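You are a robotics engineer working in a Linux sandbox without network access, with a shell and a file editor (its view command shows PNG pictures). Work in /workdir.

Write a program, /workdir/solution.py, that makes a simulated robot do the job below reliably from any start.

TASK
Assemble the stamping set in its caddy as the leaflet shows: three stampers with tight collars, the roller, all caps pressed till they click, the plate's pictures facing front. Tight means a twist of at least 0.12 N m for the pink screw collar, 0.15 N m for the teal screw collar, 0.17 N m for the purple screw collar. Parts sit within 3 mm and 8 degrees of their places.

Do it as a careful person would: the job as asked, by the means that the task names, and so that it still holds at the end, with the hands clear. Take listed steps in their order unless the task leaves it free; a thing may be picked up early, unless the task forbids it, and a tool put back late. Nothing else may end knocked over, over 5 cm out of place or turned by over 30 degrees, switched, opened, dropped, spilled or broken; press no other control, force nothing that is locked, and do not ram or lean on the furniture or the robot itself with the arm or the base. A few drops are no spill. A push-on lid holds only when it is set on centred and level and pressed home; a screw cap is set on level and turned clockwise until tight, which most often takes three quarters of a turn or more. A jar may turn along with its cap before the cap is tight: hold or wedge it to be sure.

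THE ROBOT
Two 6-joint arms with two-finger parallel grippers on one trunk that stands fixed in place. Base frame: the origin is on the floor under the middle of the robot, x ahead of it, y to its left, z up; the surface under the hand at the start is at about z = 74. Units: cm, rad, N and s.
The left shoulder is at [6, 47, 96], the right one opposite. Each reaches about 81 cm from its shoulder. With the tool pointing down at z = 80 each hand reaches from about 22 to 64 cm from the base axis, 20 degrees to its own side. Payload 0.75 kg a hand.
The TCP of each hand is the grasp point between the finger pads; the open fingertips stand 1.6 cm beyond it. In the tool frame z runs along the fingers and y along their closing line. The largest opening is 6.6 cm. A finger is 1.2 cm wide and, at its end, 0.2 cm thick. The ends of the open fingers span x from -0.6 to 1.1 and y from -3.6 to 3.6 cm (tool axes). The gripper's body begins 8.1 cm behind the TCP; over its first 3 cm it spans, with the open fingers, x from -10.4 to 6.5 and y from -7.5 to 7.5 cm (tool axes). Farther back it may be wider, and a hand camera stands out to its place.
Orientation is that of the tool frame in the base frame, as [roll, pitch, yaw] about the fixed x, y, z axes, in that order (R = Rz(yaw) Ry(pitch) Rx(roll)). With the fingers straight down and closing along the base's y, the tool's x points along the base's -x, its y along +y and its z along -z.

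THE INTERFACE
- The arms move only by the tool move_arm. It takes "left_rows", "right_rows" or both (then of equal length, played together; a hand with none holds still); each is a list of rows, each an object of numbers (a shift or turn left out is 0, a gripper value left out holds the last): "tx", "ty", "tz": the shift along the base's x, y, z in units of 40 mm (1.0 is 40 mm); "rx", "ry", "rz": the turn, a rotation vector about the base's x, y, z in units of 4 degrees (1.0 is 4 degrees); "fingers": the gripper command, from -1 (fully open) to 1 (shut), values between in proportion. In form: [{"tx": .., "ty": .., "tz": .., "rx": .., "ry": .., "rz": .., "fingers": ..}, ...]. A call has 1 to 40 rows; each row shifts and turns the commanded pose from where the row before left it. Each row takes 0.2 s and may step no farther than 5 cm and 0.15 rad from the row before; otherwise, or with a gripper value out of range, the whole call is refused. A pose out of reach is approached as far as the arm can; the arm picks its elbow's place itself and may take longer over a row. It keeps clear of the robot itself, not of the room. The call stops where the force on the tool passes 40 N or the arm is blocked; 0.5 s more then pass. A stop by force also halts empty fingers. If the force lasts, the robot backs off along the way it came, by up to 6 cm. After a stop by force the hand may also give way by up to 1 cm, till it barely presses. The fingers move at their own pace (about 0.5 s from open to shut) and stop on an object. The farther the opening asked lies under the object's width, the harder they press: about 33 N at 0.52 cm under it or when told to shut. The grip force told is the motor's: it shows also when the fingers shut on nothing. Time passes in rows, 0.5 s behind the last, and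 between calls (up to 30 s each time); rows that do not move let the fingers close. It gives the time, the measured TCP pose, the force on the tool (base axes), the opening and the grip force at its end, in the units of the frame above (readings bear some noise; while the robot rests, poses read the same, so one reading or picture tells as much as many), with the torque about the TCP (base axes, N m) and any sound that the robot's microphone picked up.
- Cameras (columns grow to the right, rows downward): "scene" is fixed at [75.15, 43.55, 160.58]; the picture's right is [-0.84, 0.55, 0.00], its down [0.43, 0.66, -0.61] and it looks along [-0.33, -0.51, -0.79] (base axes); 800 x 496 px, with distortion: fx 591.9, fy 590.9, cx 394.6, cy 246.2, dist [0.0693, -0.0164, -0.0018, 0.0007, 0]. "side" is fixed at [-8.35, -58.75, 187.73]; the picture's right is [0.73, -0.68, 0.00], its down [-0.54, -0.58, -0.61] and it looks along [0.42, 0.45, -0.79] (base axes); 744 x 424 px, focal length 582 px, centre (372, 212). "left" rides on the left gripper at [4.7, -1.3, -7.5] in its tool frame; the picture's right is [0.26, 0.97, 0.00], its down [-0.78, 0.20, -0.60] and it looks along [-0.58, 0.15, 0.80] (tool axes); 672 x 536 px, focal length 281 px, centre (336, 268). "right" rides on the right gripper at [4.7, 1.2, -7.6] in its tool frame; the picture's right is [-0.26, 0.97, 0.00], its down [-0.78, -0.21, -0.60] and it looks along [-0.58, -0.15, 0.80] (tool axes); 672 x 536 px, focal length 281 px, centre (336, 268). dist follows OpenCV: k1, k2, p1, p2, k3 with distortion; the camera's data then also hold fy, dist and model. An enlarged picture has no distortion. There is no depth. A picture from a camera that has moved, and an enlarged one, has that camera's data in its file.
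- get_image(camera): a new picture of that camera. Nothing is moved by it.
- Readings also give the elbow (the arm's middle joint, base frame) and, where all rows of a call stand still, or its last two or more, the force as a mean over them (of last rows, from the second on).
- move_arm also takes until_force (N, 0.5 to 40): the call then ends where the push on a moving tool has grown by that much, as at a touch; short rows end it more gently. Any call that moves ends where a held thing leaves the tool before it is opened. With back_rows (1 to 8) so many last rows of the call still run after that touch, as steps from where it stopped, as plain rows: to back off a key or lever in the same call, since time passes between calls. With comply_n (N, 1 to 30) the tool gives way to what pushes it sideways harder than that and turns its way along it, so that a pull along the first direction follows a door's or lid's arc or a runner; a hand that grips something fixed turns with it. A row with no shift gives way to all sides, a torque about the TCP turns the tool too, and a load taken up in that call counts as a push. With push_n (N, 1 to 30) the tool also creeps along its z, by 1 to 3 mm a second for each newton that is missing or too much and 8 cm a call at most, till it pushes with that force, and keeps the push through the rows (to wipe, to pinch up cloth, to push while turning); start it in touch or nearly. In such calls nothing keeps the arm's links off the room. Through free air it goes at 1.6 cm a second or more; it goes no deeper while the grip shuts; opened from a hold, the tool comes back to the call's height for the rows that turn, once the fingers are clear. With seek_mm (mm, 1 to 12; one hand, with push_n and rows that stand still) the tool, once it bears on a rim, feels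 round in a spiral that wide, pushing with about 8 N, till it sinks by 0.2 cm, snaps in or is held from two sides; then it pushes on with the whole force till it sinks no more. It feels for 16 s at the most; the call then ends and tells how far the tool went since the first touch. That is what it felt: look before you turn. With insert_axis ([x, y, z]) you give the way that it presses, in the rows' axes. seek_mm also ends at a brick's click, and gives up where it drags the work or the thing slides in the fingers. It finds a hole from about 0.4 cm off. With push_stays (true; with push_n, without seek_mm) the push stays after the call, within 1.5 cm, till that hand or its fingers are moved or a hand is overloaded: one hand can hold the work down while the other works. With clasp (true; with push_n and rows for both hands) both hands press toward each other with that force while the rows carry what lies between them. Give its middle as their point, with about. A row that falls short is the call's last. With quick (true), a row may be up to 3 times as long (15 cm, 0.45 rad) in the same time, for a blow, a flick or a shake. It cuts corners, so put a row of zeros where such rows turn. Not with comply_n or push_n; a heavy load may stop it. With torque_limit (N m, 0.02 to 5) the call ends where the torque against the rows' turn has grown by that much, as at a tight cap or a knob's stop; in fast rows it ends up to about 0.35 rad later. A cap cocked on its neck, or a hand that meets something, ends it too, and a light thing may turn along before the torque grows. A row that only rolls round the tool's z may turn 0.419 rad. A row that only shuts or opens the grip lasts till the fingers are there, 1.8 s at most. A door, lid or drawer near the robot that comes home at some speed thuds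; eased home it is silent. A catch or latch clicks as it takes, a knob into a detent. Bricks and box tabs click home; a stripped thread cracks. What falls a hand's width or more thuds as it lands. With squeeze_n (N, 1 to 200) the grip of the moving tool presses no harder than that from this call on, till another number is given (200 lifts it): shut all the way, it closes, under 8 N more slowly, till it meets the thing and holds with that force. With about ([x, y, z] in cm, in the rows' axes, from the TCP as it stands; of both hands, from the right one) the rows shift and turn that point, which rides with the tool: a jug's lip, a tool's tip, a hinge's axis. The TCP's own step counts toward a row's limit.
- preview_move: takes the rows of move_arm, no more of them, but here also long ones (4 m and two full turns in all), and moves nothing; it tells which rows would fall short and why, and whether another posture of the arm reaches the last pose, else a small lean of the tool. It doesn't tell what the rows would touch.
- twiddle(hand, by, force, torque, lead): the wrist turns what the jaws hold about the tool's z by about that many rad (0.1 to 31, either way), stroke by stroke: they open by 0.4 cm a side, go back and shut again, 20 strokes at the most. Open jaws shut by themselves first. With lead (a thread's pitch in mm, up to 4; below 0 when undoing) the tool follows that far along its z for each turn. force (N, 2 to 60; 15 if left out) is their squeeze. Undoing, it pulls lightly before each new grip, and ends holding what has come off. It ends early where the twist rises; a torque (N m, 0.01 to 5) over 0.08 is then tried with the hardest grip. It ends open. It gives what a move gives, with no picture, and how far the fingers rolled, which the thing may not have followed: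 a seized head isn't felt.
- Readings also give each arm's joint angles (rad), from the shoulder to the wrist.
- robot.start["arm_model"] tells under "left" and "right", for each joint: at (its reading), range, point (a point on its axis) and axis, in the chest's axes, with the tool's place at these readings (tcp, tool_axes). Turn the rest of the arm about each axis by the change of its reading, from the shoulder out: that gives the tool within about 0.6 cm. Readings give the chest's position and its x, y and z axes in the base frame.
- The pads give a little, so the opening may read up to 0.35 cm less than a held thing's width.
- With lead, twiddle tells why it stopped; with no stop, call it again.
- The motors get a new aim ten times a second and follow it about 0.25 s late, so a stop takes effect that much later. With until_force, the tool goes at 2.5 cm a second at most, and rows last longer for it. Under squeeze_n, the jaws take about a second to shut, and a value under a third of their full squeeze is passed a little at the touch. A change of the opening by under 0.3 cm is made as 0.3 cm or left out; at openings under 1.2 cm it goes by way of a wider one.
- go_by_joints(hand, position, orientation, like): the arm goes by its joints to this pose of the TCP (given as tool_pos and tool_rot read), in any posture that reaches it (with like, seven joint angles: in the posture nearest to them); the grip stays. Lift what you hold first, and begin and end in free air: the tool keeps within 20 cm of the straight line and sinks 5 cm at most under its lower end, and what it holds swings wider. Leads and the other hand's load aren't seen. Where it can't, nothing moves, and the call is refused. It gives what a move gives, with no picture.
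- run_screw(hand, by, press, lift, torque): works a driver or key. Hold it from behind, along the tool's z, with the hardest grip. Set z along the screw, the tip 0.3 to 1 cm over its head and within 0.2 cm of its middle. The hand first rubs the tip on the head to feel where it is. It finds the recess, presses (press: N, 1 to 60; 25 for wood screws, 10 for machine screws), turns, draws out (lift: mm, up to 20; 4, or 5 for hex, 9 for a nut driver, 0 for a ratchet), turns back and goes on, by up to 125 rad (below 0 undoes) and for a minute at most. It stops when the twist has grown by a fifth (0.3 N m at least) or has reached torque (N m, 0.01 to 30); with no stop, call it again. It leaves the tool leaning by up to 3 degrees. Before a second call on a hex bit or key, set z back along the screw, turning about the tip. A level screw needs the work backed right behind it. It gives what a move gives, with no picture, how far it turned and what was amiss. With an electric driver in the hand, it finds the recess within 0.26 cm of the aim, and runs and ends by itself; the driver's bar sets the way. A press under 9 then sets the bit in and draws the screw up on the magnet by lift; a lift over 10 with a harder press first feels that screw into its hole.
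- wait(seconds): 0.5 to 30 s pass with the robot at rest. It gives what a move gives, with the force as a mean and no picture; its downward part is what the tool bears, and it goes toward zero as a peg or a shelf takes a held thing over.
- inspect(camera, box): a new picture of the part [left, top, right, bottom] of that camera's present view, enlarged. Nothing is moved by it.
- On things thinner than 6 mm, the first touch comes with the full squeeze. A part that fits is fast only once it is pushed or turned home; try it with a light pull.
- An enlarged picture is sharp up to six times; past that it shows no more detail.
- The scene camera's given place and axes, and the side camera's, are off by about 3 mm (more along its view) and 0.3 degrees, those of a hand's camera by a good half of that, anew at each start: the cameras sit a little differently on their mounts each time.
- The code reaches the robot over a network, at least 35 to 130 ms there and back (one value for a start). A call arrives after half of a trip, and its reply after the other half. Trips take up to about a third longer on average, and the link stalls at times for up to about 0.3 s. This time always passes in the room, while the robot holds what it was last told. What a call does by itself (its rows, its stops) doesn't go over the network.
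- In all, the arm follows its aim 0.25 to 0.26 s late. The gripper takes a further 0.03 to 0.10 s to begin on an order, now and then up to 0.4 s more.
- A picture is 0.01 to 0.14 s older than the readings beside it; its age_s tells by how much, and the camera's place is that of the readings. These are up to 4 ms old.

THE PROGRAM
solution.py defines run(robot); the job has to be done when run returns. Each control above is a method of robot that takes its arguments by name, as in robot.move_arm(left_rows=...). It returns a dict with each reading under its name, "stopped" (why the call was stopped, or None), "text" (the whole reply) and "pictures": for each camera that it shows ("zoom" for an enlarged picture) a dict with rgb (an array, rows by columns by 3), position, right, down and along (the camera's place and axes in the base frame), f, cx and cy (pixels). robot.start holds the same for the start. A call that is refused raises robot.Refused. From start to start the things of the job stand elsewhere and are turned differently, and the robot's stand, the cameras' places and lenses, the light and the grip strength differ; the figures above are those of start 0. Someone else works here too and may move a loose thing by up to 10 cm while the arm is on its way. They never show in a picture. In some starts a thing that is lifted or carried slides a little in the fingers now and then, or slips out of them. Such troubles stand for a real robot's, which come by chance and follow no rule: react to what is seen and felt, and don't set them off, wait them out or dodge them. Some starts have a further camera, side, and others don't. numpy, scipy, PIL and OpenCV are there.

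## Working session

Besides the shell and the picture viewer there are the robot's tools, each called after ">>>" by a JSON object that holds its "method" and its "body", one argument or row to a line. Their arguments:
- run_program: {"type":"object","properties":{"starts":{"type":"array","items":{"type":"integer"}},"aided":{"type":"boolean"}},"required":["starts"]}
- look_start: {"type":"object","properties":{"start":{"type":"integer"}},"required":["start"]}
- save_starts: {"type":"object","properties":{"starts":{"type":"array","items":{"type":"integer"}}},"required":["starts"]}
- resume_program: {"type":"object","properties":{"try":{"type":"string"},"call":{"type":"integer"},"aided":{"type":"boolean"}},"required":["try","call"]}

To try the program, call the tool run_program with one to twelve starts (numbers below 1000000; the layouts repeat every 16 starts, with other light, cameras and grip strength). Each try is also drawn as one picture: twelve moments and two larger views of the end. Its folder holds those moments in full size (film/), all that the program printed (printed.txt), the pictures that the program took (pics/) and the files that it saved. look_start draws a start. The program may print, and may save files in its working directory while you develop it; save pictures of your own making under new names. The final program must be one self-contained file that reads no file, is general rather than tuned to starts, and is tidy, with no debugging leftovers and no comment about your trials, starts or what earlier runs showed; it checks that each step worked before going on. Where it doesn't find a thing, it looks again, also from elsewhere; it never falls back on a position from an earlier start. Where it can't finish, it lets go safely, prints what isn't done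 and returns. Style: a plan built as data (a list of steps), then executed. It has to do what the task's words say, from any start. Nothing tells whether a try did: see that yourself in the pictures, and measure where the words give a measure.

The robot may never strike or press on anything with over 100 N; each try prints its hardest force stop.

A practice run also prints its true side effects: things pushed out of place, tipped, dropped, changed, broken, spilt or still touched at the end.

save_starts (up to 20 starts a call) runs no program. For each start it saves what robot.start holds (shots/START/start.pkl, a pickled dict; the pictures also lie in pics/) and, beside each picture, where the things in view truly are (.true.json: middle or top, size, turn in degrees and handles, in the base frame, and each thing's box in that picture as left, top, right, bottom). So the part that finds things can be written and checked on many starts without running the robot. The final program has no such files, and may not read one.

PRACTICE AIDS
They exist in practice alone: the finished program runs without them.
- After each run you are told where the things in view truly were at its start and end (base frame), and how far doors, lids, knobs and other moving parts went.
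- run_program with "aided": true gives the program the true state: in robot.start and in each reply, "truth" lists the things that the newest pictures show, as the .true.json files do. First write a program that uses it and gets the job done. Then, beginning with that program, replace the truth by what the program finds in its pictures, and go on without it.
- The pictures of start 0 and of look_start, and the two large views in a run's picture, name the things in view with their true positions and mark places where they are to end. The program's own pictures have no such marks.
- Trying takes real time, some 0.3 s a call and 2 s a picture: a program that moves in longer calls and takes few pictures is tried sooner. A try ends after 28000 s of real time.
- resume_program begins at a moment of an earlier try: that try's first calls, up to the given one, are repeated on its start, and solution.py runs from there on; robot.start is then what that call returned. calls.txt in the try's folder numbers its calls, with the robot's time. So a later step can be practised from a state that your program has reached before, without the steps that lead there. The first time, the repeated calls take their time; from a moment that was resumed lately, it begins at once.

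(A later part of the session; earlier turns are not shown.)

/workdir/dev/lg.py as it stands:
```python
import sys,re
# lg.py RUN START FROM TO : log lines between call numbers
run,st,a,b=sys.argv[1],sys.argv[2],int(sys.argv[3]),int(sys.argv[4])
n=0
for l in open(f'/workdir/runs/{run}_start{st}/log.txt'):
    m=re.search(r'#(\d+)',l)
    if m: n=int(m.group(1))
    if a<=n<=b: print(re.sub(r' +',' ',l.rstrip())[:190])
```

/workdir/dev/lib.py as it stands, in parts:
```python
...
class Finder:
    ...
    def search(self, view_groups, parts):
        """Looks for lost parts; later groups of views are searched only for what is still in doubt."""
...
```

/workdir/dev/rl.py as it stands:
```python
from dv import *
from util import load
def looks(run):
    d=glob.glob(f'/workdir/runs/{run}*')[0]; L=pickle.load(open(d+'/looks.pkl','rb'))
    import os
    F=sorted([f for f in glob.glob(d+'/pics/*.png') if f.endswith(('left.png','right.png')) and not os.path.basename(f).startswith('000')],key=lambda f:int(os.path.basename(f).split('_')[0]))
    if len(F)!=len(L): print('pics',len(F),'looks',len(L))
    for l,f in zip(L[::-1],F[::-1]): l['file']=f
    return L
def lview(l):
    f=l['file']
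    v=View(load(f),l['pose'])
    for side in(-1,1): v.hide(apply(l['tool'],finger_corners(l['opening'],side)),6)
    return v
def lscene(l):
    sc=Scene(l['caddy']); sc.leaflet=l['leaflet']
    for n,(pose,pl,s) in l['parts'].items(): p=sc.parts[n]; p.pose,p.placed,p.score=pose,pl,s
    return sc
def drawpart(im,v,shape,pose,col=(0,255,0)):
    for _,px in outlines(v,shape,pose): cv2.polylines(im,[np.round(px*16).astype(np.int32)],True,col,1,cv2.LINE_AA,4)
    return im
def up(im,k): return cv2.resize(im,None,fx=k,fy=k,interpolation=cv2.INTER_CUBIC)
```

>>> {"method": "run_program", "body": {
  "starts": [48,49,50,51,52,53,54,55,56,57,58,63],
  "aided": true
}}

```text
start 48: the program ran to its end; ended at 2083 s after 1359 calls; force stops 2, the hardest at 42 N; side effects: none; picture: runs/027_start48/film.png
truly, at the start (base frame, cm): pink stamper barrel middle [60.6, 13.7, 77.4], turned 76.0 degrees; small jelly head middle [37.6, 31.9, 74.9], turned 161.0 degrees; teal stamper barrel middle [65.4, 3.9, 76.6], turned -69.0 degrees; medium jelly head middle [35.2, 5.4, 76.0], turned -17.0 degrees; purple stamper barrel middle [36.9, 21.2, 77.4], turned 19.0 degrees; large jelly head middle [44.8, 18.8, 76.0], turned -59.0 degrees; roller handle middle [64.6, -21.8, 79.8], turned 109.0 degrees; refill roll middle [51.7, -29.2, 77.2], turned -90.0 degrees; winter picture plate middle [37.4, -11.5, 77.8], turned -90.0 degrees; pink screw collar middle [59.0, -21.0, 75.6], turned -90.0 degrees; pink dust cap middle [37.3, -29.5, 75.8], turned -90.0 degrees; teal screw collar middle [44.5, -29.5, 75.6], turned -90.0 degrees; teal dust cap middle [37.0, -1.5, 75.8], turned -145.0 degrees; purple screw collar middle [44.5, -21.2, 75.6], turned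 -90.0 degrees; purple dust cap middle [36.3, 11.6, 75.8], turned -37.0 degrees; yellow end cap middle [51.7, -21.2, 75.4], turned -90.0 degrees
truly, at the end (base frame, cm): pink stamper barrel middle [51.4, 8.3, 78.2], turned 29.0 degrees; teal stamper barrel middle [51.4, 1.9, 78.2], turned -31.0 degrees; purple stamper barrel middle [51.4, -5.3, 78.2], turned 90.0 degrees; roller handle middle [64.6, -21.8, 79.8], turned 109.0 degrees; refill roll middle [51.7, -29.2, 77.2], turned -90.0 degrees; winter picture plate middle [37.5, -11.5, 77.8], turned -90.0 degrees; pink screw collar middle [51.4, 8.3, 80.8], turned -27.0 degrees; pink dust cap middle [51.4, 8.3, 82.1], turned -145.0 degrees; teal screw collar middle [51.4, 1.9, 80.8], turned -7.0 degrees; teal dust cap middle [51.4, 1.9, 82.1], turned -161.0 degrees; purple screw collar middle [51.4, -5.3, 80.8], turned -60.0 degrees; purple dust cap middle [51.4, -5.3, 82.3], turned -107.0 degrees; yellow end cap middle [51.7, -21.2, 75.4], turned -90.0 degrees; stamping caddy middle [53.3, -2.0, 75.9], turned -90.0 degrees; grey parts board middle [48.5, -2.0, 75.3], turned -90.0 degrees; stamping set leaflet middle [80.0, -11.5, 87.3], turned -92.0 degrees
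put the pink jelly: the fingers are 2.3 cm apart and do not hold the part
press the purple cap: the purple cap did not click
put the pink cap: the pink cap does not sit right
press the purple cap: stopped in row 3 (right hand): the force on the tool passed its limit at 40 N (the readings are from after the stop); the commanded pose is now the measured one
press the purple cap: stopped in row 3 (right hand): the force on the tool passed its limit at 42 N (the readings are from after the stop); the commanded pose is now the measured one
not parked right
done 17 of 23 calls 1359 real 1611 ['5#339 the fingers are 2.3 cm apart and do not hold the part', '13#1003 the purple cap did not click', '16#1213 the pink cap does not sit right', '13#1250 stopped in row 3 (right hand): the force on the tool passed its limit ', '13#1320 stopped in row 3 (right hand): the force on the tool passed its limit ', '13#1359 the purple cap did not click']

start 49: the program ran to its end; ended at 2127 s after 1369 calls; force stops 0; side effects: none; picture: runs/027_start49/film.png
truly, at the start (base frame, cm): pink stamper barrel middle [57.1, 6.2, 77.4], turned 66.0 degrees; small jelly head middle [42.3, 31.3, 74.9], turned -90.0 degrees; teal stamper barrel middle [57.4, 29.4, 77.4], turned -80.0 degrees; medium jelly head middle [34.9, 28.2, 76.0], turned 126.0 degrees; purple stamper barrel middle [32.3, 16.6, 77.4], turned -25.0 degrees; large jelly head middle [45.7, 22.1, 76.0], turned -113.0 degrees; roller handle middle [60.4, -21.8, 79.8], turned 87.0 degrees; refill roll middle [46.9, -31.3, 77.2], turned -90.0 degrees; winter picture plate middle [32.4, -11.5, 77.8], turned -90.0 degrees; pink screw collar middle [54.0, -21.0, 75.6], turned -90.0 degrees; pink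 dust cap middle [32.3, -29.5, 75.8], turned -90.0 degrees; teal screw collar middle [39.5, -29.5, 75.6], turned -90.0 degrees; teal dust cap middle [31.1, -0.9, 75.8], turned -142.0 degrees; purple screw collar middle [39.5, -21.2, 75.6], turned -90.0 degrees; purple dust cap middle [31.9, 8.2, 75.8], turned 38.0 degrees; yellow end cap middle [46.7, -21.2, 75.4], turned -90.0 degrees
truly, at the end (base frame, cm): pink stamper barrel middle [46.6, 8.3, 78.2], turned 89.0 degrees; teal stamper barrel middle [46.6, 1.9, 78.2], turned -151.0 degrees; purple stamper barrel middle [46.5, -5.3, 78.2], turned -151.0 degrees; roller handle middle [46.5, -12.3, 81.0], turned 109.0 degrees; refill roll middle [46.5, -12.4, 83.5], turned -88.0 degrees; winter picture plate middle [52.0, -1.5, 78.6], turned -90.0 degrees; pink screw collar middle [46.6, 8.3, 80.8], turned -1.0 degrees; pink dust cap middle [46.6, 8.3, 82.1], turned -133.0 degrees; teal screw collar middle [46.6, 1.9, 80.8], turned 44.0 degrees; teal dust cap middle [46.6, 1.9, 82.1], turned -70.0 degrees; purple screw collar middle [46.5, -5.3, 80.8], turned -15.0 degrees; purple dust cap middle [46.5, -5.3, 82.1], turned 9.0 degrees; yellow end cap middle [46.5, -12.3, 86.6], turned 105.0 degrees
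done 23 of 23 calls 1369 real 1586 []

start 50: the program ran to its end; ended at 1973 s after 1355 calls; force stops 0; side effects: none; picture: runs/027_start50/film.png
truly, at the start (base frame, cm): pink stamper barrel middle [60.4, 4.2, 76.6], turned 133.0 degrees; small jelly head middle [31.3, 9.1, 76.0], turned -54.0 degrees; teal stamper barrel middle [61.8, -2.7, 75.6], turned 75.0 degrees; medium jelly head middle [34.3, 23.0, 76.0], turned -4.0 degrees; purple stamper barrel middle [44.0, 12.5, 77.4], turned 120.0 degrees; large jelly head middle [36.9, 11.3, 76.0], turned -120.0 degrees; roller handle middle [59.7, -36.6, 79.8], turned 111.0 degrees; refill roll middle [48.4, -35.0, 77.2], turned -157.0 degrees; winter picture plate middle [32.4, -16.5, 77.8], turned -90.0 degrees; pink screw collar middle [54.5, -24.4, 75.6], turned 23.0 degrees; pink dust cap middle [32.3, -34.5, 75.8], turned -90.0 degrees; teal screw collar middle [39.5, -34.5, 75.6], turned -90.0 degrees; teal dust cap middle [33.8, -6.5, 75.8], turned -76.0 degrees; purple screw collar middle [39.5, -26.2, 75.6], turned -90.0 degrees; purple dust cap middle [34.4, 2.3, 75.8], turned 52.0 degrees; yellow end cap middle [46.7, -26.2, 75.4], turned -90.0 degrees
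truly, at the end (base frame, cm): pink stamper barrel middle [46.6, 3.3, 78.2], turned 149.0 degrees; small jelly head middle [46.5, 3.3, 81.2], turned -110.0 degrees; teal stamper barrel middle [46.5, -3.2, 78.2], turned 86.0 degrees; medium jelly head middle [46.5, -3.1, 81.3], turned -166.0 degrees; purple stamper barrel middle [46.4, -10.4, 78.2], turned 88.0 degrees; large jelly head middle [46.4, -10.4, 81.2], turned -98.0 degrees; roller handle middle [59.7, -36.6, 79.8], turned 111.0 degrees; refill roll middle [48.4, -35.0, 77.2], turned -157.0 degrees; winter picture plate middle [32.5, -16.5, 77.8], turned -90.0 degrees; pink screw collar middle [54.5, -24.4, 75.6], turned 22.0 degrees; pink dust cap middle [32.3, -34.5, 75.8], turned -90.0 degrees; teal screw collar middle [46.5, -3.1, 80.8], turned 37.0 degrees; teal dust cap middle [33.8, -6.5, 75.8], turned -76.0 degrees; purple screw collar middle [46.4, -10.4, 80.8], turned 119.0 degrees; purple dust cap middle [34.4, 2.3, 75.8], turned 52.0 degrees; yellow end cap middle [46.7, -26.2, 75.4], turned -90.0 degrees
put the teal barrel: the teal barrel could not be brought to its place
put the teal barrel: the teal barrel could not be brought to its place
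put the purple jelly: the purple jelly does not sit right
put the pink collar: the pink collar is not to be seen
put the pink collar: the pink collar is not to be seen
not parked right
done 10 of 23 calls 1355 real 1516 ['1#242 the teal barrel could not be brought to its place', '1#521 the teal barrel could not be brought to its place', '3#777 the purple jelly does not sit right', '10#1247 the pink collar is not to be seen', '10#1301 the pink collar is not to be seen', '10#1355 the pink collar is not to be seen']

start 51: the program ran to its end; ended at 2082 s after 1367 calls; force stops 0; side effects: none; picture: runs/027_start51/film.png
truly, at the start (base frame, cm): pink stamper barrel middle [62.1, 22.0, 77.4], turned -79.0 degrees; small jelly head middle [47.8, 10.1, 76.0], turned 8.0 degrees; teal stamper barrel middle [55.6, 24.1, 77.4], turned 148.0 degrees; medium jelly head middle [44.3, 5.3, 76.0], turned 128.0 degrees; purple stamper barrel middle [35.5, 20.4, 77.4], turned 30.0 degrees; large jelly head middle [35.3, 13.6, 76.0], turned -4.0 degrees; roller handle middle [67.0, -34.7, 79.8], turned 60.0 degrees; refill roll middle [51.9, -33.0, 77.2], turned 138.0 degrees; winter picture plate middle [37.4, -16.5, 77.8], turned -90.0 degrees; pink screw collar middle [59.0, -26.0, 75.6], turned -90.0 degrees; pink dust cap middle [37.5, -32.7, 75.8], turned -93.0 degrees; teal screw collar middle [44.5, -34.5, 75.6], turned -90.0 degrees; teal dust cap middle [37.0, -1.2, 75.8], turned 89.0 degrees; purple screw collar middle [44.5, -26.2, 75.6], turned -90.0 degrees; purple dust cap middle [37.7, 5.0, 75.8], turned -90.0 degrees; yellow end cap middle [51.7, -26.2, 75.4], turned -90.0 degrees
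truly, at the end (base frame, cm): pink stamper barrel middle [51.6, 3.3, 78.2], turned -93.0 degrees; teal stamper barrel middle [51.5, -3.1, 78.2], turned 148.0 degrees; purple stamper barrel middle [51.4, -10.3, 78.2], turned 88.0 degrees; roller handle middle [51.4, -17.3, 81.0], turned -50.0 degrees; refill roll middle [51.4, -17.3, 83.5], turned 140.0 degrees; winter picture plate middle [57.0, -6.5, 78.6], turned -91.0 degrees; pink screw collar middle [51.6, 3.3, 80.8], turned -34.0 degrees; pink dust cap middle [51.6, 3.3, 82.1], turned 29.0 degrees; teal screw collar middle [51.5, -3.1, 80.8], turned 7.0 degrees; teal dust cap middle [51.5, -3.1, 82.1], turned 68.0 degrees; purple screw collar middle [51.4, -10.3, 80.8], turned 69.0 degrees; purple dust cap middle [51.4, -10.3, 82.1], turned 174.0 degrees; yellow end cap middle [51.4, -17.3, 86.6], turned 176.0 degrees
done 23 of 23 calls 1367 real 1452 []

start 52: the program ran to its end; ended at 1939 s after 1335 calls; force stops 0; side effects: none; picture: runs/027_start52/film.png
truly, at the start (base frame, cm): pink stamper barrel middle [57.8, 14.1, 77.4], turned 91.0 degrees; small jelly head middle [53.3, 21.9, 76.0], turned -150.0 degrees; teal stamper barrel middle [63.1, -9.4, 77.4], turned 105.0 degrees; medium jelly head middle [47.3, 23.3, 76.0], turned 104.0 degrees; purple stamper barrel middle [36.2, 28.4, 77.4], turned 137.0 degrees; large jelly head middle [36.0, 21.0, 76.0], turned -167.0 degrees; roller handle middle [71.6, -29.0, 79.8], turned -120.0 degrees; refill roll middle [53.0, -31.1, 77.2], turned 72.0 degrees; winter picture plate middle [37.4, -11.5, 77.8], turned -90.0 degrees; pink screw collar middle [59.2, -19.7, 75.6], turned 77.0 degrees; pink dust cap middle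 [37.3, -29.5, 75.8], turned -90.0 degrees; teal screw collar middle [44.5, -29.5, 75.6], turned -90.0 degrees; teal dust cap middle [37.3, 1.0, 75.8], turned -90.0 degrees; purple screw collar middle [46.1, -20.7, 75.6], turned -94.0 degrees; purple dust cap middle [37.7, 10.0, 75.8], turned -90.0 degrees; yellow end cap middle [51.7, -21.2, 75.4], turned -90.0 degrees
truly, at the end (base frame, cm): pink stamper barrel middle [51.9, 8.2, 78.2], turned 85.0 degrees; small jelly head middle [51.9, 8.2, 81.2], turned -137.0 degrees; teal stamper barrel middle [51.8, 1.8, 78.2], turned 147.0 degrees; medium jelly head middle [51.8, 1.8, 81.2], turned 129.0 degrees; purple stamper barrel middle [51.7, -5.4, 78.2], turned 88.0 degrees; large jelly head middle [51.7, -5.4, 81.2], turned 125.0 degrees; roller handle middle [71.6, -29.0, 79.8], turned -120.0 degrees; refill roll middle [53.0, -31.1, 77.2], turned 72.0 degrees; winter picture plate middle [37.6, -11.5, 77.8], turned -90.0 degrees; pink screw collar middle [51.9, 8.2, 81.6], turned -155.0 degrees; pink dust cap middle [37.3, -29.5, 75.8], turned -90.0 degrees; teal screw collar middle [51.8, 1.8, 80.8], turned 35.0 degrees; teal dust cap middle [37.4, 1.0, 75.8], turned -90.0 degrees; purple screw collar middle [51.7, -5.4, 80.8], turned -12.0 degrees; purple dust cap middle [37.8, 10.0, 75.8], turned -90.0 degrees; yellow end cap middle [51.7, -21.2, 75.4], turned -90.0 degrees
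put the teal barrel: the teal barrel is not where it was
put the pink collar: stopped in row 10 (right hand): the held thing left the tool; the commanded pose is now the measured one
tighten the pink collar: the pink collar does not come tight
tighten the pink collar: the pink collar does not come tight
tighten the pink collar: the pink collar does not come tight
not parked left
done 11 of 23 calls 1335 real 1645 ['1#71 the teal barrel is not where it was', '10#798 stopped in row 10 (right hand): the held thing left the tool; the comm', '11#1180 the pink collar does not come tight', '11#1231 the pink collar does not come tight', '11#1284 the pink collar does not come tight', '11#1335 the pink collar does not come tight']

start 53: the program ran to its end; ended at 2321 s after 1485 calls; force stops 0; side effects: none; picture: runs/027_start53/film.png
truly, at the start (base frame, cm): pink stamper barrel middle [56.5, 14.0, 75.2], turned 112.0 degrees; small jelly head middle [38.9, 16.7, 76.0], turned -84.0 degrees; teal stamper barrel middle [56.2, 0.3, 75.6], turned 90.0 degrees; medium jelly head middle [34.5, 22.9, 76.0], turned 22.0 degrees; purple stamper barrel middle [41.0, 28.8, 77.4], turned -13.0 degrees; large jelly head middle [27.8, 19.2, 76.0], turned -146.0 degrees; roller handle middle [59.4, -32.4, 75.9], turned 111.0 degrees; refill roll middle [43.6, -28.8, 77.2], turned 38.0 degrees; winter picture plate middle [27.4, -11.5, 77.8], turned -90.0 degrees; pink screw collar middle [49.6, -23.0, 75.6], turned -40.0 degrees; pink dust cap middle [27.3, -29.5, 75.8], turned -90.0 degrees; teal screw collar middle [35.4, -29.9, 75.6], turned 141.0 degrees; teal dust cap middle [27.9, -4.6, 75.8], turned -24.0 degrees; purple screw collar middle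 [34.5, -21.2, 75.6], turned -90.0 degrees; purple dust cap middle [29.1, 4.4, 75.8], turned 59.0 degrees; yellow end cap middle [41.7, -21.2, 75.4], turned -90.0 degrees
truly, at the end (base frame, cm): pink stamper barrel middle [41.7, 8.2, 78.2], turned 90.0 degrees; teal stamper barrel middle [41.7, 1.8, 78.2], turned 147.0 degrees; purple stamper barrel middle [41.7, -5.3, 78.2], turned -151.0 degrees; roller handle middle [41.6, -12.3, 81.0], turned 105.0 degrees; refill roll middle [41.5, -12.3, 83.5], turned -126.0 degrees; winter picture plate middle [27.5, -11.5, 77.8], turned -90.0 degrees; pink screw collar middle [41.7, 8.2, 80.8], turned 34.0 degrees; pink dust cap middle [41.7, 8.2, 82.1], turned -164.0 degrees; teal screw collar middle [41.7, 1.8, 80.8], turned -86.0 degrees; teal dust cap middle [41.7, 1.8, 82.1], turned 0.0 degrees; purple screw collar middle [41.7, -5.3, 80.8], turned 122.0 degrees; purple dust cap middle [41.7, -5.3, 82.1], turned -37.0 degrees; yellow end cap middle [36.0, -16.2, 75.4], turned -85.0 degrees; stamping caddy middle [43.6, -2.1, 75.9], turned -90.0 degrees; grey parts board middle [38.5, -2.0, 75.3], turned -90.0 degrees; stamping set leaflet middle [69.1, -7.1, 87.3], turned -92.0 degrees
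put the purple jelly: the purple jelly looks different each time
put the pink jelly: the pink jelly is not where it was
put the purple jelly: the purple jelly is not where it was
put the purple jelly: the purple jelly is not where it was
put the pink cap: the pink cap does not sit right
not parked right
done 20 of 23 calls 1485 real 1923 ['3#306 the purple jelly looks different each time', '5#364 the pink jelly is not where it was', '3#389 the purple jelly is not where it was', '3#451 the purple jelly is not where it was', '16#1317 the pink cap does not sit right', '20#1485 the end cap is not where it was']

start 54: the program ran to its end; ended at 2725 s after 1709 calls; force stops 0; side effects: none; picture: runs/027_start54/film.png
truly, at the start (base frame, cm): pink stamper barrel middle [65.0, 12.3, 76.6], turned 11.0 degrees; small jelly head middle [40.4, 18.3, 76.0], turned 147.0 degrees; teal stamper barrel middle [68.5, 22.0, 75.6], turned 79.0 degrees; medium jelly head middle [42.4, 29.2, 76.0], turned -47.0 degrees; purple stamper barrel middle [51.7, 25.2, 77.4], turned -99.0 degrees; large jelly head middle [49.9, 18.3, 76.0], turned -124.0 degrees; roller handle middle [70.5, -31.9, 75.9], turned -110.0 degrees; refill roll middle [51.7, -29.2, 77.2], turned -90.0 degrees; winter picture plate middle [37.4, -11.5, 77.8], turned -90.0 degrees; pink screw collar middle [59.0, -21.0, 75.6], turned -90.0 degrees; pink dust cap middle [37.3, -29.5, 75.8], turned -90.0 degrees; teal screw collar middle [44.5, -29.5, 75.6], turned -90.0 degrees; teal dust cap middle [37.3, 1.0, 75.8], turned -90.0 degrees; purple screw collar middle [45.1, -19.3, 75.6], turned 13.0 degrees; purple dust cap middle [37.3, 8.8, 75.8], turned -160.0 degrees; yellow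 end cap middle [51.7, -21.2, 75.4], turned -90.0 degrees
truly, at the end (base frame, cm): pink stamper barrel middle [51.6, 8.4, 78.2], turned -30.0 degrees; teal stamper barrel middle [51.6, 2.0, 78.2], turned 89.0 degrees; purple stamper barrel middle [51.5, -5.2, 78.2], turned -92.0 degrees; roller handle middle [51.5, -12.2, 81.0], turned -158.0 degrees; refill roll middle [51.5, -12.2, 83.5], turned -36.0 degrees; winter picture plate middle [56.9, -1.8, 79.1], turned -90.0 degrees; pink screw collar middle [51.6, 8.4, 80.8], turned -26.0 degrees; pink dust cap middle [51.6, 8.4, 82.1], turned -151.0 degrees; teal screw collar middle [51.6, 2.0, 80.8], turned 34.0 degrees; teal dust cap middle [51.6, 2.0, 82.1], turned -53.0 degrees; purple screw collar middle [51.5, -5.2, 80.8], turned 52.0 degrees; purple dust cap middle [51.5, -5.2, 82.1], turned 178.0 degrees; yellow end cap middle [51.5, -12.2, 86.6], turned -169.0 degrees
put the pink cap: the pink cap does not sit right
done 23 of 23 calls 1709 real 1930 ['16#1397 the pink cap does not sit right']

start 55: the program ran to its end; ended at 2484 s after 1573 calls; force stops 0; side effects: none; picture: runs/027_start55/film.png
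truly, at the start (base frame, cm): pink stamper barrel middle [51.6, 8.8, 77.4], turned -75.0 degrees; small jelly head middle [34.7, 19.0, 76.0], turned 67.0 degrees; teal stamper barrel middle [58.0, -15.6, 77.4], turned 19.0 degrees; medium jelly head middle [41.1, 11.1, 76.0], turned -145.0 degrees; purple stamper barrel middle [44.4, 19.3, 77.4], turned -10.0 degrees; large jelly head middle [29.7, 6.2, 76.0], turned -3.0 degrees; roller handle middle [62.0, -41.5, 79.8], turned -87.0 degrees; refill roll middle [45.4, -39.2, 77.2], turned 111.0 degrees; winter picture plate middle [32.4, -21.5, 77.8], turned -90.0 degrees; pink screw collar middle [54.0, -31.0, 75.6], turned -90.0 degrees; pink dust cap middle [32.3, -39.5, 75.8], turned -90.0 degrees; teal screw collar middle [39.5, -39.5, 75.6], turned -90.0 degrees; teal dust cap middle [34.0, -8.3, 75.8], turned -157.0 degrees; purple screw collar middle [37.8, -29.3, 75.6], turned 103.0 degrees; purple dust cap middle [32.7, 0.0, 75.8], turned -90.0 degrees; yellow end cap middle [46.7, -31.2, 75.4], turned -90.0 degrees
truly, at the end (base frame, cm): pink stamper barrel middle [46.7, -1.7, 78.2], turned -153.0 degrees; small jelly head middle [46.7, -1.7, 81.2], turned 112.0 degrees; teal stamper barrel middle [46.7, -8.1, 78.2], turned 28.0 degrees; medium jelly head middle [46.7, -8.1, 81.2], turned 161.0 degrees; purple stamper barrel middle [46.6, -15.3, 78.2], turned 88.0 degrees; large jelly head middle [46.6, -15.3, 81.2], turned -52.0 degrees; roller handle middle [46.6, -22.3, 81.0], turned -103.0 degrees; refill roll middle [46.6, -22.3, 83.5], turned -55.0 degrees; winter picture plate middle [52.3, -11.6, 78.6], turned -90.0 degrees; pink screw collar middle [46.7, -1.7, 80.8], turned -59.0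 degrees; pink dust cap middle [46.7, -1.7, 82.1], turned -109.0 degrees; teal screw collar middle [46.7, -8.1, 80.8], turned -56.0 degrees; teal dust cap middle [46.7, -8.1, 82.1], turned 32.0 degrees; purple screw collar middle [46.6, -15.3, 80.8], turned -119.0 degrees; purple dust cap middle [46.6, -15.3, 82.1], turned 157.0 degrees; yellow end cap middle [46.6, -22.3, 86.6], turned -55.0 degrees
put the purple jelly: the purple jelly does not show in its place
put the purple jelly: the purple jelly looks different each time
done 23 of 23 calls 1573 real 1825 ['3#244 the purple jelly does not show in its place', '3#371 the purple jelly looks different each time']

start 56: the program ran to its end; ended at 2349 s after 1518 calls; force stops 0; side effects: none; picture: runs/027_start56/film.png
truly, at the start (base frame, cm): pink stamper barrel middle [57.5, -9.6, 77.4], turned 97.0 degrees; small jelly head middle [30.1, -0.2, 76.0], turned -18.0 degrees; teal stamper barrel middle [58.3, 12.5, 77.4], turned -132.0 degrees; medium jelly head middle [39.1, 2.9, 76.0], turned -167.0 degrees; purple stamper barrel middle [46.7, 20.2, 77.4], turned -99.0 degrees; large jelly head middle [34.3, 20.0, 76.0], turned -14.0 degrees; roller handle middle [56.4, -31.4, 80.6], turned 166.0 degrees; refill roll middle [46.7, -34.2, 77.2], turned -90.0 degrees; winter picture plate middle [32.4, -16.5, 77.8], turned -90.0 degrees; pink screw collar middle [54.0, -26.0, 75.6], turned -90.0 degrees; pink dust cap middle [31.5, -32.9, 75.8], turned 134.0 degrees; teal screw collar middle [39.5, -34.5, 75.6], turned -90.0 degrees; teal dust cap middle [30.7, -6.4, 75.8], turned 0.0 degrees; purple screw collar middle [39.2, -27.6, 75.6], turned -15.0 degrees; purple dust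 cap middle [32.7, 5.0, 75.8], turned -90.0 degrees; yellow end cap middle [46.7, -26.2, 75.4], turned -90.0 degrees
truly, at the end (base frame, cm): pink stamper barrel middle [46.5, 3.4, 78.2], turned 148.0 degrees; teal stamper barrel middle [46.5, -3.0, 78.2], turned 149.0 degrees; purple stamper barrel middle [46.5, -10.2, 78.2], turned -32.0 degrees; roller handle middle [46.5, -17.2, 81.0], turned 2.0 degrees; refill roll middle [46.4, -17.2, 83.5], turned 172.0 degrees; winter picture plate middle [52.1, -6.4, 78.6], turned -90.0 degrees; pink screw collar middle [46.5, 3.4, 80.8], turned -28.0 degrees; pink dust cap middle [46.5, 3.4, 82.1], turned 86.0 degrees; teal screw collar middle [46.5, -3.0, 80.8], turned -4.0 degrees; teal dust cap middle [46.5, -3.0, 82.1], turned 52.0 degrees; purple screw collar middle [46.5, -10.2, 80.8], turned -5.0 degrees; purple dust cap middle [46.5, -10.2, 82.1], turned 160.0 degrees; yellow end cap middle [46.5, -17.2, 86.6], turned 103.0 degrees; grey parts board middle [43.5, -7.0, 75.3], turned -90.0 degrees
put the pink jelly: the pink jelly does not sit right
done 23 of 23 calls 1518 real 1738 ['5#531 the pink jelly does not sit right']

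start 57: the program ran to its end; ended at 909 s after 625 calls; force stops 0; side effects: none; picture: runs/027_start57/film.png
truly, at the start (base frame, cm): pink stamper barrel middle [51.1, 17.3, 77.4], turned 67.0 degrees; small jelly head middle [30.0, -10.6, 76.0], turned -83.0 degrees; teal stamper barrel middle [62.3, 24.3, 76.6], turned -156.0 degrees; medium jelly head middle [28.1, 28.1, 75.2], turned 107.0 degrees; purple stamper barrel middle [37.7, 26.6, 77.0], turned 172.0 degrees; large jelly head middle [45.9, 17.8, 76.0], turned -168.0 degrees; roller handle middle [55.3, -45.0, 75.9], turned 171.0 degrees; refill roll middle [46.7, -34.2, 77.2], turned -90.0 degrees; winter picture plate middle [32.4, -16.5, 77.8], turned -90.0 degrees; pink screw collar middle [54.0, -26.0, 75.6], turned -90.0 degrees; pink dust cap middle [32.3, -34.5, 75.8], turned -90.0 degrees; teal screw collar middle [39.5, -34.5, 75.6], turned -90.0 degrees; teal dust cap middle [32.6, -5.0, 75.8], turned -176.0 degrees; purple screw collar middle [38.4, -24.2, 75.6], turned 102.0 degrees; purple dust cap middle [32.7, 5.0, 75.8], turned -90.0 degrees; yellow end cap middle [48.3, -24.7, 75.4], turned -52.0 degrees
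truly, at the end (base frame, cm): pink stamper barrel middle [51.2, 17.2, 77.4], turned 67.0 degrees; teal stamper barrel middle [46.8, -3.3, 78.2], turned 150.0 degrees; medium jelly head middle [28.1, 28.1, 75.2], turned 107.0 degrees; purple stamper barrel middle [46.8, -10.5, 78.2], turned 90.0 degrees; large jelly head middle [46.0, 17.7, 76.0], turned -168.0 degrees; roller handle middle [55.3, -45.0, 75.9], turned 171.0 degrees; refill roll middle [46.8, -34.3, 77.2], turned -90.0 degrees; winter picture plate middle [32.5, -16.6, 77.8], turned -90.0 degrees; pink screw collar middle [54.1, -26.1, 75.6], turned -90.0 degrees; pink dust cap middle [32.4, -34.6, 75.8], turned -90.0 degrees; teal screw collar middle [39.6, -34.6, 75.6], turned -90.0 degrees; teal dust cap middle [32.7, -5.1, 75.8], turned -176.0 degrees; purple screw collar middle [38.5, -24.3, 75.6], turned 102.0 degrees; purple dust cap middle [32.8, 4.9, 75.8], turned -90.0 degrees; yellow end cap middle [48.4, -24.8, 75.4], turned -52.0 degrees; stamping caddy middle [48.7, -7.2, 75.9], turned -90.0 degrees
put the purple barrel: the purple barrel does not go in
put the pink barrel: the pink barrel is not where it was
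put the purple barrel: stopped in row 4 (left hand): the held thing left the tool; the commanded pose is now the measured one
put the pink barrel: the pink barrel is not where it was
put the pink barrel: the pink barrel is not where it was
not parked left
done 2 of 23 calls 625 real 838 ['0#320 the purple barrel does not go in', '2#425 the pink barrel is not where it was', '0#464 stopped in row 4 (left hand): the held thing left the tool; the comman', '2#491 the pink barrel is not where it was', '2#600 the pink barrel is not where it was', '2#625 the pink barrel is not where it was']

start 58: the program ran to its end; ended at 2084 s after 1337 calls; force stops 0; side effects: none; picture: runs/027_start58/film.png
truly, at the start (base frame, cm): pink stamper barrel middle [54.7, 23.8, 76.6], turned -31.0 degrees; small jelly head middle [27.6, 23.2, 76.0], turned -139.0 degrees; teal stamper barrel middle [58.7, 0.7, 75.6], turned -111.0 degrees; medium jelly head middle [42.0, 21.3, 76.0], turned 24.0 degrees; purple stamper barrel middle [28.4, 35.0, 76.0], turned 3.0 degrees; large jelly head middle [35.1, 15.6, 76.0], turned -171.0 degrees; roller handle middle [50.9, -26.4, 80.6], turned -65.0 degrees; refill roll middle [40.4, -30.8, 77.2], turned 106.0 degrees; winter picture plate middle [27.4, -11.5, 77.8], turned -90.0 degrees; pink screw collar middle [49.0, -21.0, 75.6], turned -90.0 degrees; pink dust cap middle [27.3, -29.5, 75.8], turned -90.0 degrees; teal screw collar middle [34.5, -29.5, 75.6], turned -90.0 degrees; teal dust cap middle [28.0, -4.6, 75.8], turned 23.0 degrees; purple screw collar middle [34.5, -21.2, 75.6], turned -90.0 degrees; purple dust cap middle [27.7, 10.0, 75.8], turned -90.0 degrees; yellow end cap middle [41.7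, -21.2, 75.4], turned -90.0 degrees
truly, at the end (base frame, cm): pink stamper barrel middle [41.6, 8.3, 78.2], turned 88.0 degrees; teal stamper barrel middle [41.6, 1.9, 78.2], turned 88.0 degrees; purple stamper barrel middle [41.5, -5.3, 78.2], turned 89.0 degrees; roller handle middle [41.5, -12.3, 81.0], turned -165.0 degrees; refill roll middle [41.5, -12.3, 83.5], turned -1.0 degrees; winter picture plate middle [47.1, -1.5, 78.6], turned -90.0 degrees; pink screw collar middle [41.6, 8.3, 80.8], turned -28.0 degrees; pink dust cap middle [41.6, 8.3, 82.1], turned -151.0 degrees; teal screw collar middle [41.6, 1.9, 80.8], turned 0.0 degrees; teal dust cap middle [41.6, 1.9, 82.1], turned 70.0 degrees; purple screw collar middle [41.5, -5.3, 80.8], turned 82.0 degrees; purple dust cap middle [41.5, -5.3, 82.1], turned -39.0 degrees; yellow end cap middle [41.5, -12.3, 86.6], turned 159.0 degrees; grey parts board middle [38.5, -2.0, 75.3], turned -90.0 degrees; stamping caddy middle [43.5, -2.0, 75.9], turned -90.0 degrees
done 23 of 23 calls 1337 real 1544 []

start 63: the program ran to its end; ended at 1994 s after 1352 calls; force stops 0; side effects: none; picture: runs/027_start63/film.png
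truly, at the start (base frame, cm): pink stamper barrel middle [52.4, 13.3, 77.4], turned -50.0 degrees; small jelly head middle [39.8, 4.0, 76.0], turned -9.0 degrees; teal stamper barrel middle [68.2, 22.1, 76.6], turned -85.0 degrees; medium jelly head middle [35.0, 26.9, 75.3], turned -177.0 degrees; purple stamper barrel middle [33.4, 17.6, 77.4], turned -167.0 degrees; large jelly head middle [46.6, 16.9, 76.0], turned 149.0 degrees; roller handle middle [59.8, -27.8, 79.8], turned -90.0 degrees; refill roll middle [46.7, -34.2, 77.2], turned -90.0 degrees; winter picture plate middle [32.4, -16.5, 77.8], turned -90.0 degrees; pink screw collar middle [54.3, -27.7, 75.6], turned 96.0 degrees; pink dust cap middle [32.3, -34.5, 75.8], turned -90.0 degrees; teal screw collar middle [39.5, -34.5, 75.6], turned -90.0 degrees; teal dust cap middle [31.2, -0.6, 75.8], turned -10.0 degrees; purple screw collar middle [38.5, -25.9, 75.6], turned 117.0 degrees; purple dust cap middle [32.7, 5.0, 75.8], turned -90.0 degrees; yellow end cap middle [46.7, -26.2, 75.4], turned -90.0 degrees
truly, at the end (base frame, cm): pink stamper barrel middle [46.5, 3.3, 78.2], turned -94.0 degrees; teal stamper barrel middle [46.4, -3.1, 78.2], turned -91.0 degrees; purple stamper barrel middle [46.3, -10.3, 78.2], turned -152.0 degrees; roller handle middle [46.2, -17.2, 81.0], turned 176.0 degrees; refill roll middle [46.1, -17.2, 83.5], turned 102.0 degrees; winter picture plate middle [52.0, -6.6, 78.6], turned -91.0 degrees; pink screw collar middle [46.5, 3.3, 80.8], turned 118.0 degrees; pink dust cap middle [46.5, 3.3, 82.1], turned 43.0 degrees; teal screw collar middle [46.4, -3.1, 80.8], turned 168.0 degrees; teal dust cap middle [46.4, -3.1, 82.1], turned -99.0 degrees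; purple screw collar middle [46.3, -10.3, 80.8], turned -9.0 degrees; purple dust cap middle [46.3, -10.3, 82.1], turned 164.0 degrees; yellow end cap middle [46.2, -17.2, 86.6], turned 169.0 degrees; grey parts board middle [43.5, -7.0, 75.3], turned -90.0 degrees
done 23 of 23 calls 1352 real 1423 []
```

```bash
cd /workdir; cat > dev/ins.py <<'EOF'
import sys,re,glob,collections
run=sys.argv[1]; st=collections.defaultdict(list)
for f in sorted(glob.glob(f'/workdir/runs/{run}_start*/log.txt')):
    s=re.search(r'start(\d+)',f).group(1); cur=None
    for l in open(f):
        if l.startswith('STEP') or 'grasp' in l: cur=None
        m=re.search(r'#(\d+) INS (.*) (seat|rest) (\S+)',l)
        if m and m.group(3)=='seat':
            kind=m.group(2).split()[-1] if m.group(2)!='end cap' else 'endcap'
            if cur is None: cur=[s,m.group(1),m.group(2),[]]; st[kind].append(cur)
            cur[3].append(float(m.group(4)))
for k,v in st.items():
    print(k,len(v),'tries',collections.Counter(len(c[3]) for c in v).most_common(),'last',sorted(round(c[3][-1],1) for c in v)[-5:])
    for c in v:
        if len(c[3])>1: print('    ',c)
EOF
python dev/ins.py 027; python dev/lg.py 027 48 940 1030 | cut -c1-170
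```

```text
barrel 38 tries [(1, 27), (2, 7), (3, 2), (5, 1), (7, 1)] last [0.2, 0.2, 0.2, 1.1, 1.4]
     ['48', '96', 'teal barrel', [1.44, 0.62, 0.2]]
     ['49', '149', 'teal barrel', [1.19, 0.11]]
     ['50', '334', 'pink barrel', [1.25, 0.18]]
     ['51', '100', 'purple barrel', [1.43, 0.22]]
     ['51', '213', 'pink barrel', [1.31, -0.0]]
     ['52', '200', 'teal barrel', [1.41, 0.2]]
     ['54', '209', 'purple barrel', [1.51, 0.17]]
     ['56', '95', 'purple barrel', [1.53, 0.63, 1.03, 1.22, 1.42]]
     ['56', '377', 'pink barrel', [1.18, 0.18]]
     ['57', '134', 'purple barrel', [2.6, 1.11, 0.91, 1.48, 1.24, 1.36, 1.07]]
     ['57', '555', 'purple barrel', [0.76, 0.32, 0.23]]
jelly 34 tries [(1, 32), (2, 2)] last [0.2, 0.2, 0.3, 0.3, 0.4]
     ['51', '326', 'teal jelly', [0.53, 0.12]]
     ['56', '513', 'pink jelly', [0.63, 0.22]]
collar 32 tries [(1, 27), (2, 4), (5, 1)] last [0.3, 0.3, 0.3, 0.5, 0.5]
     ['49', '389', 'purple collar', [0.81, 0.12]]
     ['51', '807', 'pink collar', [1.1, 0.29]]
     ['53', '716', 'teal collar', [0.76, 0.75, 0.72, 0.8, 0.15]]
     ['55', '833', 'teal collar', [0.72, 0.05]]
     ['63', '388', 'purple collar', [0.66, 0.13]]
cap 29 tries [(1, 21), (2, 4), (3, 4)] last [0.1, 0.2, 0.3, 1.0, 1.8]
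     ['48', '1060', 'teal cap', [0.71, 0.27]]
     ['48', '1180', 'pink cap', [0.41, 0.14]]
     ['49', '927', 'purple cap', [0.32, 0.35, 0.02]]
     ['49', '1022', 'teal cap', [0.31, 0.05]]
     ['53', '1155', 'purple cap', [0.37, 0.32, 0.06]]
     ['54', '1205', 'pink cap', [0.4, 0.81, 0.96]]
     ['54', '1368', 'pink cap', [0.63, 0.1]]
     ['63', '1007', 'teal cap', [0.3, 0.37, 0.0]]
handle 8 tries [(1, 7), (2, 1)] last [-0.0, 0.1, 0.1, 0.1, 0.1]
     ['51', '1190', 'handle', [1.62, 0.07]]
roll 8 tries [(1, 8)] last [0.1, 0.1, 0.2, 0.2, 0.2]
endcap 7 tries [(1, 7)] last [-0.0, -0.0, -0.0, -0.0, 0.1]
plate 7 tries [(1, 4), (2, 3)] last [0.1, 0.1, 0.1, 0.2, 0.3]
     ['49', '1329', 'plate', [1.44, 0.19]]
     ['54', '1654', 'plate', [0.37, -0.21]]
     ['58', '1293', 'plate', [1.63, 0.27]]
 #940 check_seated pink collar s0.78 sup0.80 moved [ 0.05 -0.09 0.04] err [ 0.26 -0.1 -0.06] tilt 1/0
 => truth [51.4, 8.3, 80.9] tilt 0 yaw -31.0 off seat [-0.2 -0. 0.1]
STEP 12 put purple cap #940 t1506
 grasp right tilt 30 az 59 camz -0.5 q [ 1.12 1.02 0.97 -0.09 0.62 0.18] h1.3 rise 2.3 1 1.4s
 #950 look right: not registered
 #950 locate s0.94 [36.76 11.58 75.99] err [-0.03 0.15 0.19] tilt 1/0
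 grasp right tilt 31 az 56 camz -0.5 q [ 1.13 1.02 0.98 -0.15 0.61 0.23] h1.3 rise 2.3 1 1.0s
 #954 look right: not registered
 #954 locate s0.94 [36.71 11.57 76.04] err [-0.08 0.14 0.24] tilt 0/0
 #960 look right: not registered
 #960 held s0.91 sup0.94 w4.32 foot [1.31 0.06 2.04] err [-0.12 0.13 0.26] tilt 1/0
 #962 look right: not registered
 #962 held s0.76 sup0.70 w4.32 foot [1.31 0.07 2.06] err [-0.13 0.11 0.25] tilt 0/0
 place seat right tilt 30 az -16 camz -0.5 q [ 0.9 0.97 0.84 -0.54 1.16 1.33]
 #967 held s0.87 sup0.94 w4.32 foot [1.32 0.08 2.1 ] err [ 0.16 -0.01 0.19] tilt 1/1
 #967 stray purple collar s0.83 sup0.84 moved [ 0.06 -0.04 0.04] err [ 0.26 -0.05 0.04] tilt 1/0
 #974 held s0.85 sup0.81 w4.32 foot [1.33 0.08 2.12] err [0.19 0. 0.19] tilt 0/2
 #974 stray purple collar s0.89 sup0.86 moved [ 0.07 -0.05 0.02] err [ 0.29 -0.06 0.02] tilt 1/0
 #974 insert from [-0.01 -0. 1.43] [-0.1 -0.3 -0.2] true [-0.2 -0. 1.23]
 #976 INS purple cap seat 0.17 F [3. 4. 5.] | 3 d-2,1 | 27 d6,8
 #981 check_seated purple cap s0.95 sup0.93 moved [ 0.04 -0.05 0.04] err [ 0.25 -0.06 0. ] tilt 0/0
 => truth [51.4, -5.3, 82.3] tilt 0 yaw -109.0 off seat [-0.2 -0. 0.03]
STEP 13 press purple cap #981 t1567
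 #990 move_arm heard: snap
 #1003 check_seated purple cap s0.90 sup0.84 moved [ 0.07 -0.01 0.04] err [ 0.28 -0.02 -0.16] tilt 1/0
 TROUBLE #1003 the purple cap did not click
 #1022 <genexpr> purple cap s0.90 sup0.86 moved [-0.09 0.15 -0.02] err [ 0.09 0.18 -0.22] tilt 2/0
 #1022 <genexpr> purple cap s0.88 sup0.83 moved [-0.1 0.14 -0.02] err [ 0.08 0.17 -0.22] tilt 2/0
 #1022 <genexpr> purple cap s0.92 sup0.92 moved [-0.26 0.05 0.02] err [-0.1 0.06 -0.19] tilt 2/0
 #1022 <genexpr> teal collar s0.90 sup0.97 moved [-0.14 0.12 0.01] err [0.05 0.14 0.01] tilt 2/0
 #1022 <genexpr> teal collar s0.88 sup0.93 moved [-0.14 0.13 0.01] err [0.05 0.14 0.01] tilt 2/0
 #1022 <genexpr> teal collar s0.90 sup0.98 moved [-0.13 0.13 0.01] err [0.05 0.14 0.01] tilt 2/0
 #1022 <genexpr> pink collar s0.82 sup0.95 moved [-0.14 0.12 0.01] err [0.04 0.13 0.01] tilt 2/0
 #1022 <genexpr> pink collar s0.79 sup0.91 moved [-0.15 0.11 0.01] err [0.02 0.12 0.01] tilt 2/0
 #1022 <genexpr> pink collar s0.67 sup0.77 moved [-0.19 0.04 0.02] err [-0.01 0.05 0.02] tilt 2/0
 #1022 survey 1s caddy [53.99 -2.17 77.2 ] leaflet [71.22 -9.19]
STEP 14 put teal cap #1022 t1607
 grasp left tilt 23 az -21 camz -0.4 q [-1.09 0.83 1.32 0.38 0.71 -0.98] h1.3 rise 2.3 1 1.2s
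 #1028 locate s0.98 [37.56 -1.6 75.88] err [0.07 0.07 0.08] tilt 0/0
 grasp left tilt 22 az -21 camz -0.4 q [-1.09 0.83 1.32 0.37 0.71 -0.97] h1.3 rise 2.3 1 1.0s
```

```bash
cd /workdir; sed -n '982,1004p' runs/027_start48/calls.txt | cut -c1-220; grep -n "heard\|slid\|STEP\|=> truth" runs/027_start48/log.txt | cut -c1-140 | tail -52; python dev/lg.py 027 48 1213 1360 | grep -v genexpr | cut -c1-170
```

```text
982 1568.7 s move_arm
983 1571.1 s move_arm
984 1572.6 s move_arm
985 1573.4 s go_by_joints
986 1574.8 s move_arm
987 1575.0 s get_image
988 1576.3 s move_arm
989 1578.3 s move_arm
990 1579.7 s move_arm
991 1582.5 s move_arm
992 1583.9 s move_arm
993 1585.7 s move_arm
994 1587.1 s move_arm
995 1588.3 s move_arm
996 1589.6 s move_arm
997 1590.8 s move_arm
998 1592.0 s move_arm
999 1594.4 s move_arm
1000 1596.2 s move_arm
1001 1597.6 s move_arm
1002 1598.7 s move_arm
1003 1598.8 s get_image
1004 1599.8 s move_arm
3:STEP 1 put teal barrel #61 t72
36:  => truth [51.6, 1.9, 78.2] tilt 0 yaw -30.0 off seat [-0. -0. -0.]
37:STEP 0 put purple barrel #168 t278
53:  => truth [51.6, -5.3, 78.2] tilt 0 yaw 90.0 off seat [ 0. -0. -0.]
54:STEP 2 put pink barrel #204 t330
71:  => truth [51.6, 8.3, 78.2] tilt 0 yaw 29.0 off seat [-0. -0. -0.]
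72:STEP 3 put purple jelly #240 t376
91:  => truth [51.7, -5.3, 81.2] tilt 0 yaw -36.0 off seat [ 0.1  -0.   -0.05]
92:STEP 4 put teal jelly #279 t432
111:  => truth [51.7, 1.9, 81.2] tilt 0 yaw 19.0 off seat [ 0.1  -0.   -0.05]
112:STEP 5 put pink jelly #314 t478
132:STEP 5 put pink jelly #360 t559
151:  => truth [51.7, 8.2, 81.2] tilt 0 yaw 18.0 off seat [ 0.1  -0.1  -0.05]
152:STEP 6 put purple collar #399 t620
171:  => truth [51.6, -5.3, 81.4] tilt 0 yaw -110.0 off seat [ 0.   -0.    0.05]
172:STEP 7 tighten purple collar #439 t685
185:  => truth [51.5, -5.3, 80.8] tilt 1 yaw -62.0 off seat [-0.1 -0.  -0. ]
186:STEP 8 put teal collar #570 t902
205:  => truth [51.6, 1.8, 81.4] tilt 0 yaw -37.0 off seat [-0.   -0.1   0.05]
206:STEP 9 tighten teal collar #606 t959
225:  => truth [51.6, 2.0, 81.0] tilt 1 yaw -9.0 off seat [-0.   0.1  0.2]
226:STEP 10 put pink collar #751 t1195
248:  => truth [51.6, 8.3, 81.4] tilt 0 yaw -51.0 off seat [-0.   -0.    0.05]
249:STEP 11 tighten pink collar #797 t1275
263:  => truth [51.4, 8.3, 80.9] tilt 0 yaw -31.0 off seat [-0.2 -0.   0.1]
264:STEP 12 put purple cap #940 t1506
283:  => truth [51.4, -5.3, 82.3] tilt 0 yaw -109.0 off seat [-0.2  -0.    0.03]
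284:STEP 13 press purple cap #981 t1567
285:   #990 move_arm   heard: snap
298:STEP 14 put teal cap #1022 t1607
330:  => truth [51.4, 1.9, 82.3] tilt 0 yaw -161.0 off seat [-0.2  -0.    0.03]
331:STEP 15 press teal cap #1100 t1733
332:   #1110 move_arm   heard: snap
334:  => truth [51.4, 1.9, 82.1] tilt 0 yaw -161.0 off seat [-0.2 -0.   0. ]
335:STEP 16 put pink cap #1115 t1752
392:STEP 13 press purple cap #1232 t1928
405:STEP 16 put pink cap #1269 t1966
411:  => truth [51.3, 8.3, 82.2] tilt 0 yaw -145.0 off seat [-0.3  -0.   -0.06]
412:STEP 17 press pink cap #1279 t1984
413:   #1293 move_arm   heard: snap
415:  => truth [51.4, 8.3, 82.1] tilt 0 yaw -145.0 off seat [-0.2 -0.   0. ]
416:STEP 13 press purple cap #1298 t2010
429:STEP 13 press purple cap #1339 t2053
 #1213 look right: not registered
 #1213 check_seated pink cap s0.75 sup0.74 moved [-0.45 -0.16 0.28] err [-0.13 -0.22 0.34] tilt 4/0
 TROUBLE #1213 the pink cap does not sit right
 #1232 survey 1s caddy [53.99 -2.17 77.2 ] leaflet [71.22 -9.19]
STEP 13 press purple cap #1232 t1928
 #1249 move_arm STOP stopped in row 3 (right hand): the force on the tool passed its limit at 40 N (the readings are from after the
 TROUBLE #1250 stopped in row 3 (right hand): the force on the tool passed its limit at 40 N (the readings are from after the stop); the commanded pose is now the measure
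 #1269 survey 1s caddy [53.99 -2.17 77.2 ] leaflet [71.22 -9.19]
STEP 16 put pink cap #1269 t1966
 grasp left tilt 18 az -75 camz -0.3 q [-0.65 0.8 1.1 -0.25 0.97 0.77] h1.3 rise 2.4 1 0.7s
 restate True left [ 3. 6. -12. 3. 11. -9.] -> [ 3. 6. -9. -1. -4. 3.]
 #1275 locate s0.99 [52.02 8.11 82.28] err [ 0.23 -0.02 0.08] tilt 1/0
 grasp left tilt 22 az -74 camz -0.4 q [-0.63 0.77 1.18 -0.32 0.87 0.85] h1.3 rise 2.3 1 0.8s
 #1279 locate s0.99 [52.03 8.11 82.31] err [ 0.24 -0.03 0.11] tilt 1/0
 => truth [51.3, 8.3, 82.2] tilt 0 yaw -145.0 off seat [-0.3 -0. -0.06]
STEP 17 press pink cap #1279 t1984
 #1293 move_arm heard: snap
 #1298 check_seated pink cap s0.98 sup1.00 moved [-0. -0.19 0.01] err [ 0.2 -0.22 0.01] tilt 2/0
 => truth [51.4, 8.3, 82.1] tilt 0 yaw -145.0 off seat [-0.2 -0. 0. ]
STEP 13 press purple cap #1298 t2010
 #1319 move_arm STOP stopped in row 3 (right hand): the force on the tool passed its limit at 42 N (the readings are from after the
 TROUBLE #1320 stopped in row 3 (right hand): the force on the tool passed its limit at 42 N (the readings are from after the stop); the commanded pose is now the measure
 #1339 survey 0s caddy [53.99 -2.17 77.2 ] leaflet [71.22 -9.19]
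STEP 13 press purple cap #1339 t2053
 #1359 check_seated purple cap s0.88 sup0.82 moved [ 0.07 -0. 0.04] err [ 0.28 -0. -0.16] tilt 1/0
 TROUBLE #1359 the purple cap did not click
```

```bash
cd /workdir; ls runs/027_start48/pics | grep -E "^(098[0-9]|98[0-9]|100[0-9]|135[0-9]|124[0-9])" | head -20; ls runs/027_start48; cat dev/v2.py | head -40; grep -i -B1 -A3 "went\|moving" runs/027_start48/*.txt | grep -v "^runs/027_start48/calls\|log.txt" | head
```

```text
1009_right.json
1009_right.png
1240_right.json
1240_right.png
1245_right.json
1245_right.png
calls.txt
film
film.png
log.txt
looks.pkl
pics
printed.txt
solution.py
state0_168.pkl
state10_751.pkl
state11_797.pkl
state12_940.pkl
state13_1232.pkl
state13_1298.pkl
state13_1339.pkl
state13_981.pkl
state14_1022.pkl
state15_1100.pkl
state16_1115.pkl
state16_1269.pkl
state17_1279.pkl
state1_61.pkl
state2_204.pkl
state3_240.pkl
state4_279.pkl
state5_314.pkl
state5_360.pkl
state6_399.pkl
state7_439.pkl
state8_570.pkl
state9_606.pkl
from rl import *
import sys
# v2.py RUN n n n : crops round the held part with the model drawn
run=sys.argv[1]; ns=[int(a) for a in sys.argv[2:]]
L=looks(run); ims=[]
for i,l in enumerate(L):
    if l['n'] in ns:
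        v=lview(l); c=v.crop(apply(l['tool'],PAD[None]+[0,0,1.5])[0],6,33); im=np.ascontiguousarray(c.rgb.copy())
        im=cv2.resize(im,(400,400)); k=400/c.rgb.shape[0]
        for n,(pose,pl,s) in l['parts'].items():
            if pose is not None and norm(pose[:3,3]-l['tool'][:3,3])<8:
                for _,px in outlines(c,SHAPES[n],pose): cv2.polylines(im,[np.round(px*16*k).astype(np.int32)],True,(0,255,0) if n==l['held'] else (255,255,0),1,cv2.LINE_AA,4)
        print(l['n'],'tcp',l['tool'][:3,3]-l['off'],'q',l['q'])
        ims.append(tag(im,str(l['n'])))
sheet(ims,min(3,len(ims)),'/workdir/tmp/a.png')
```

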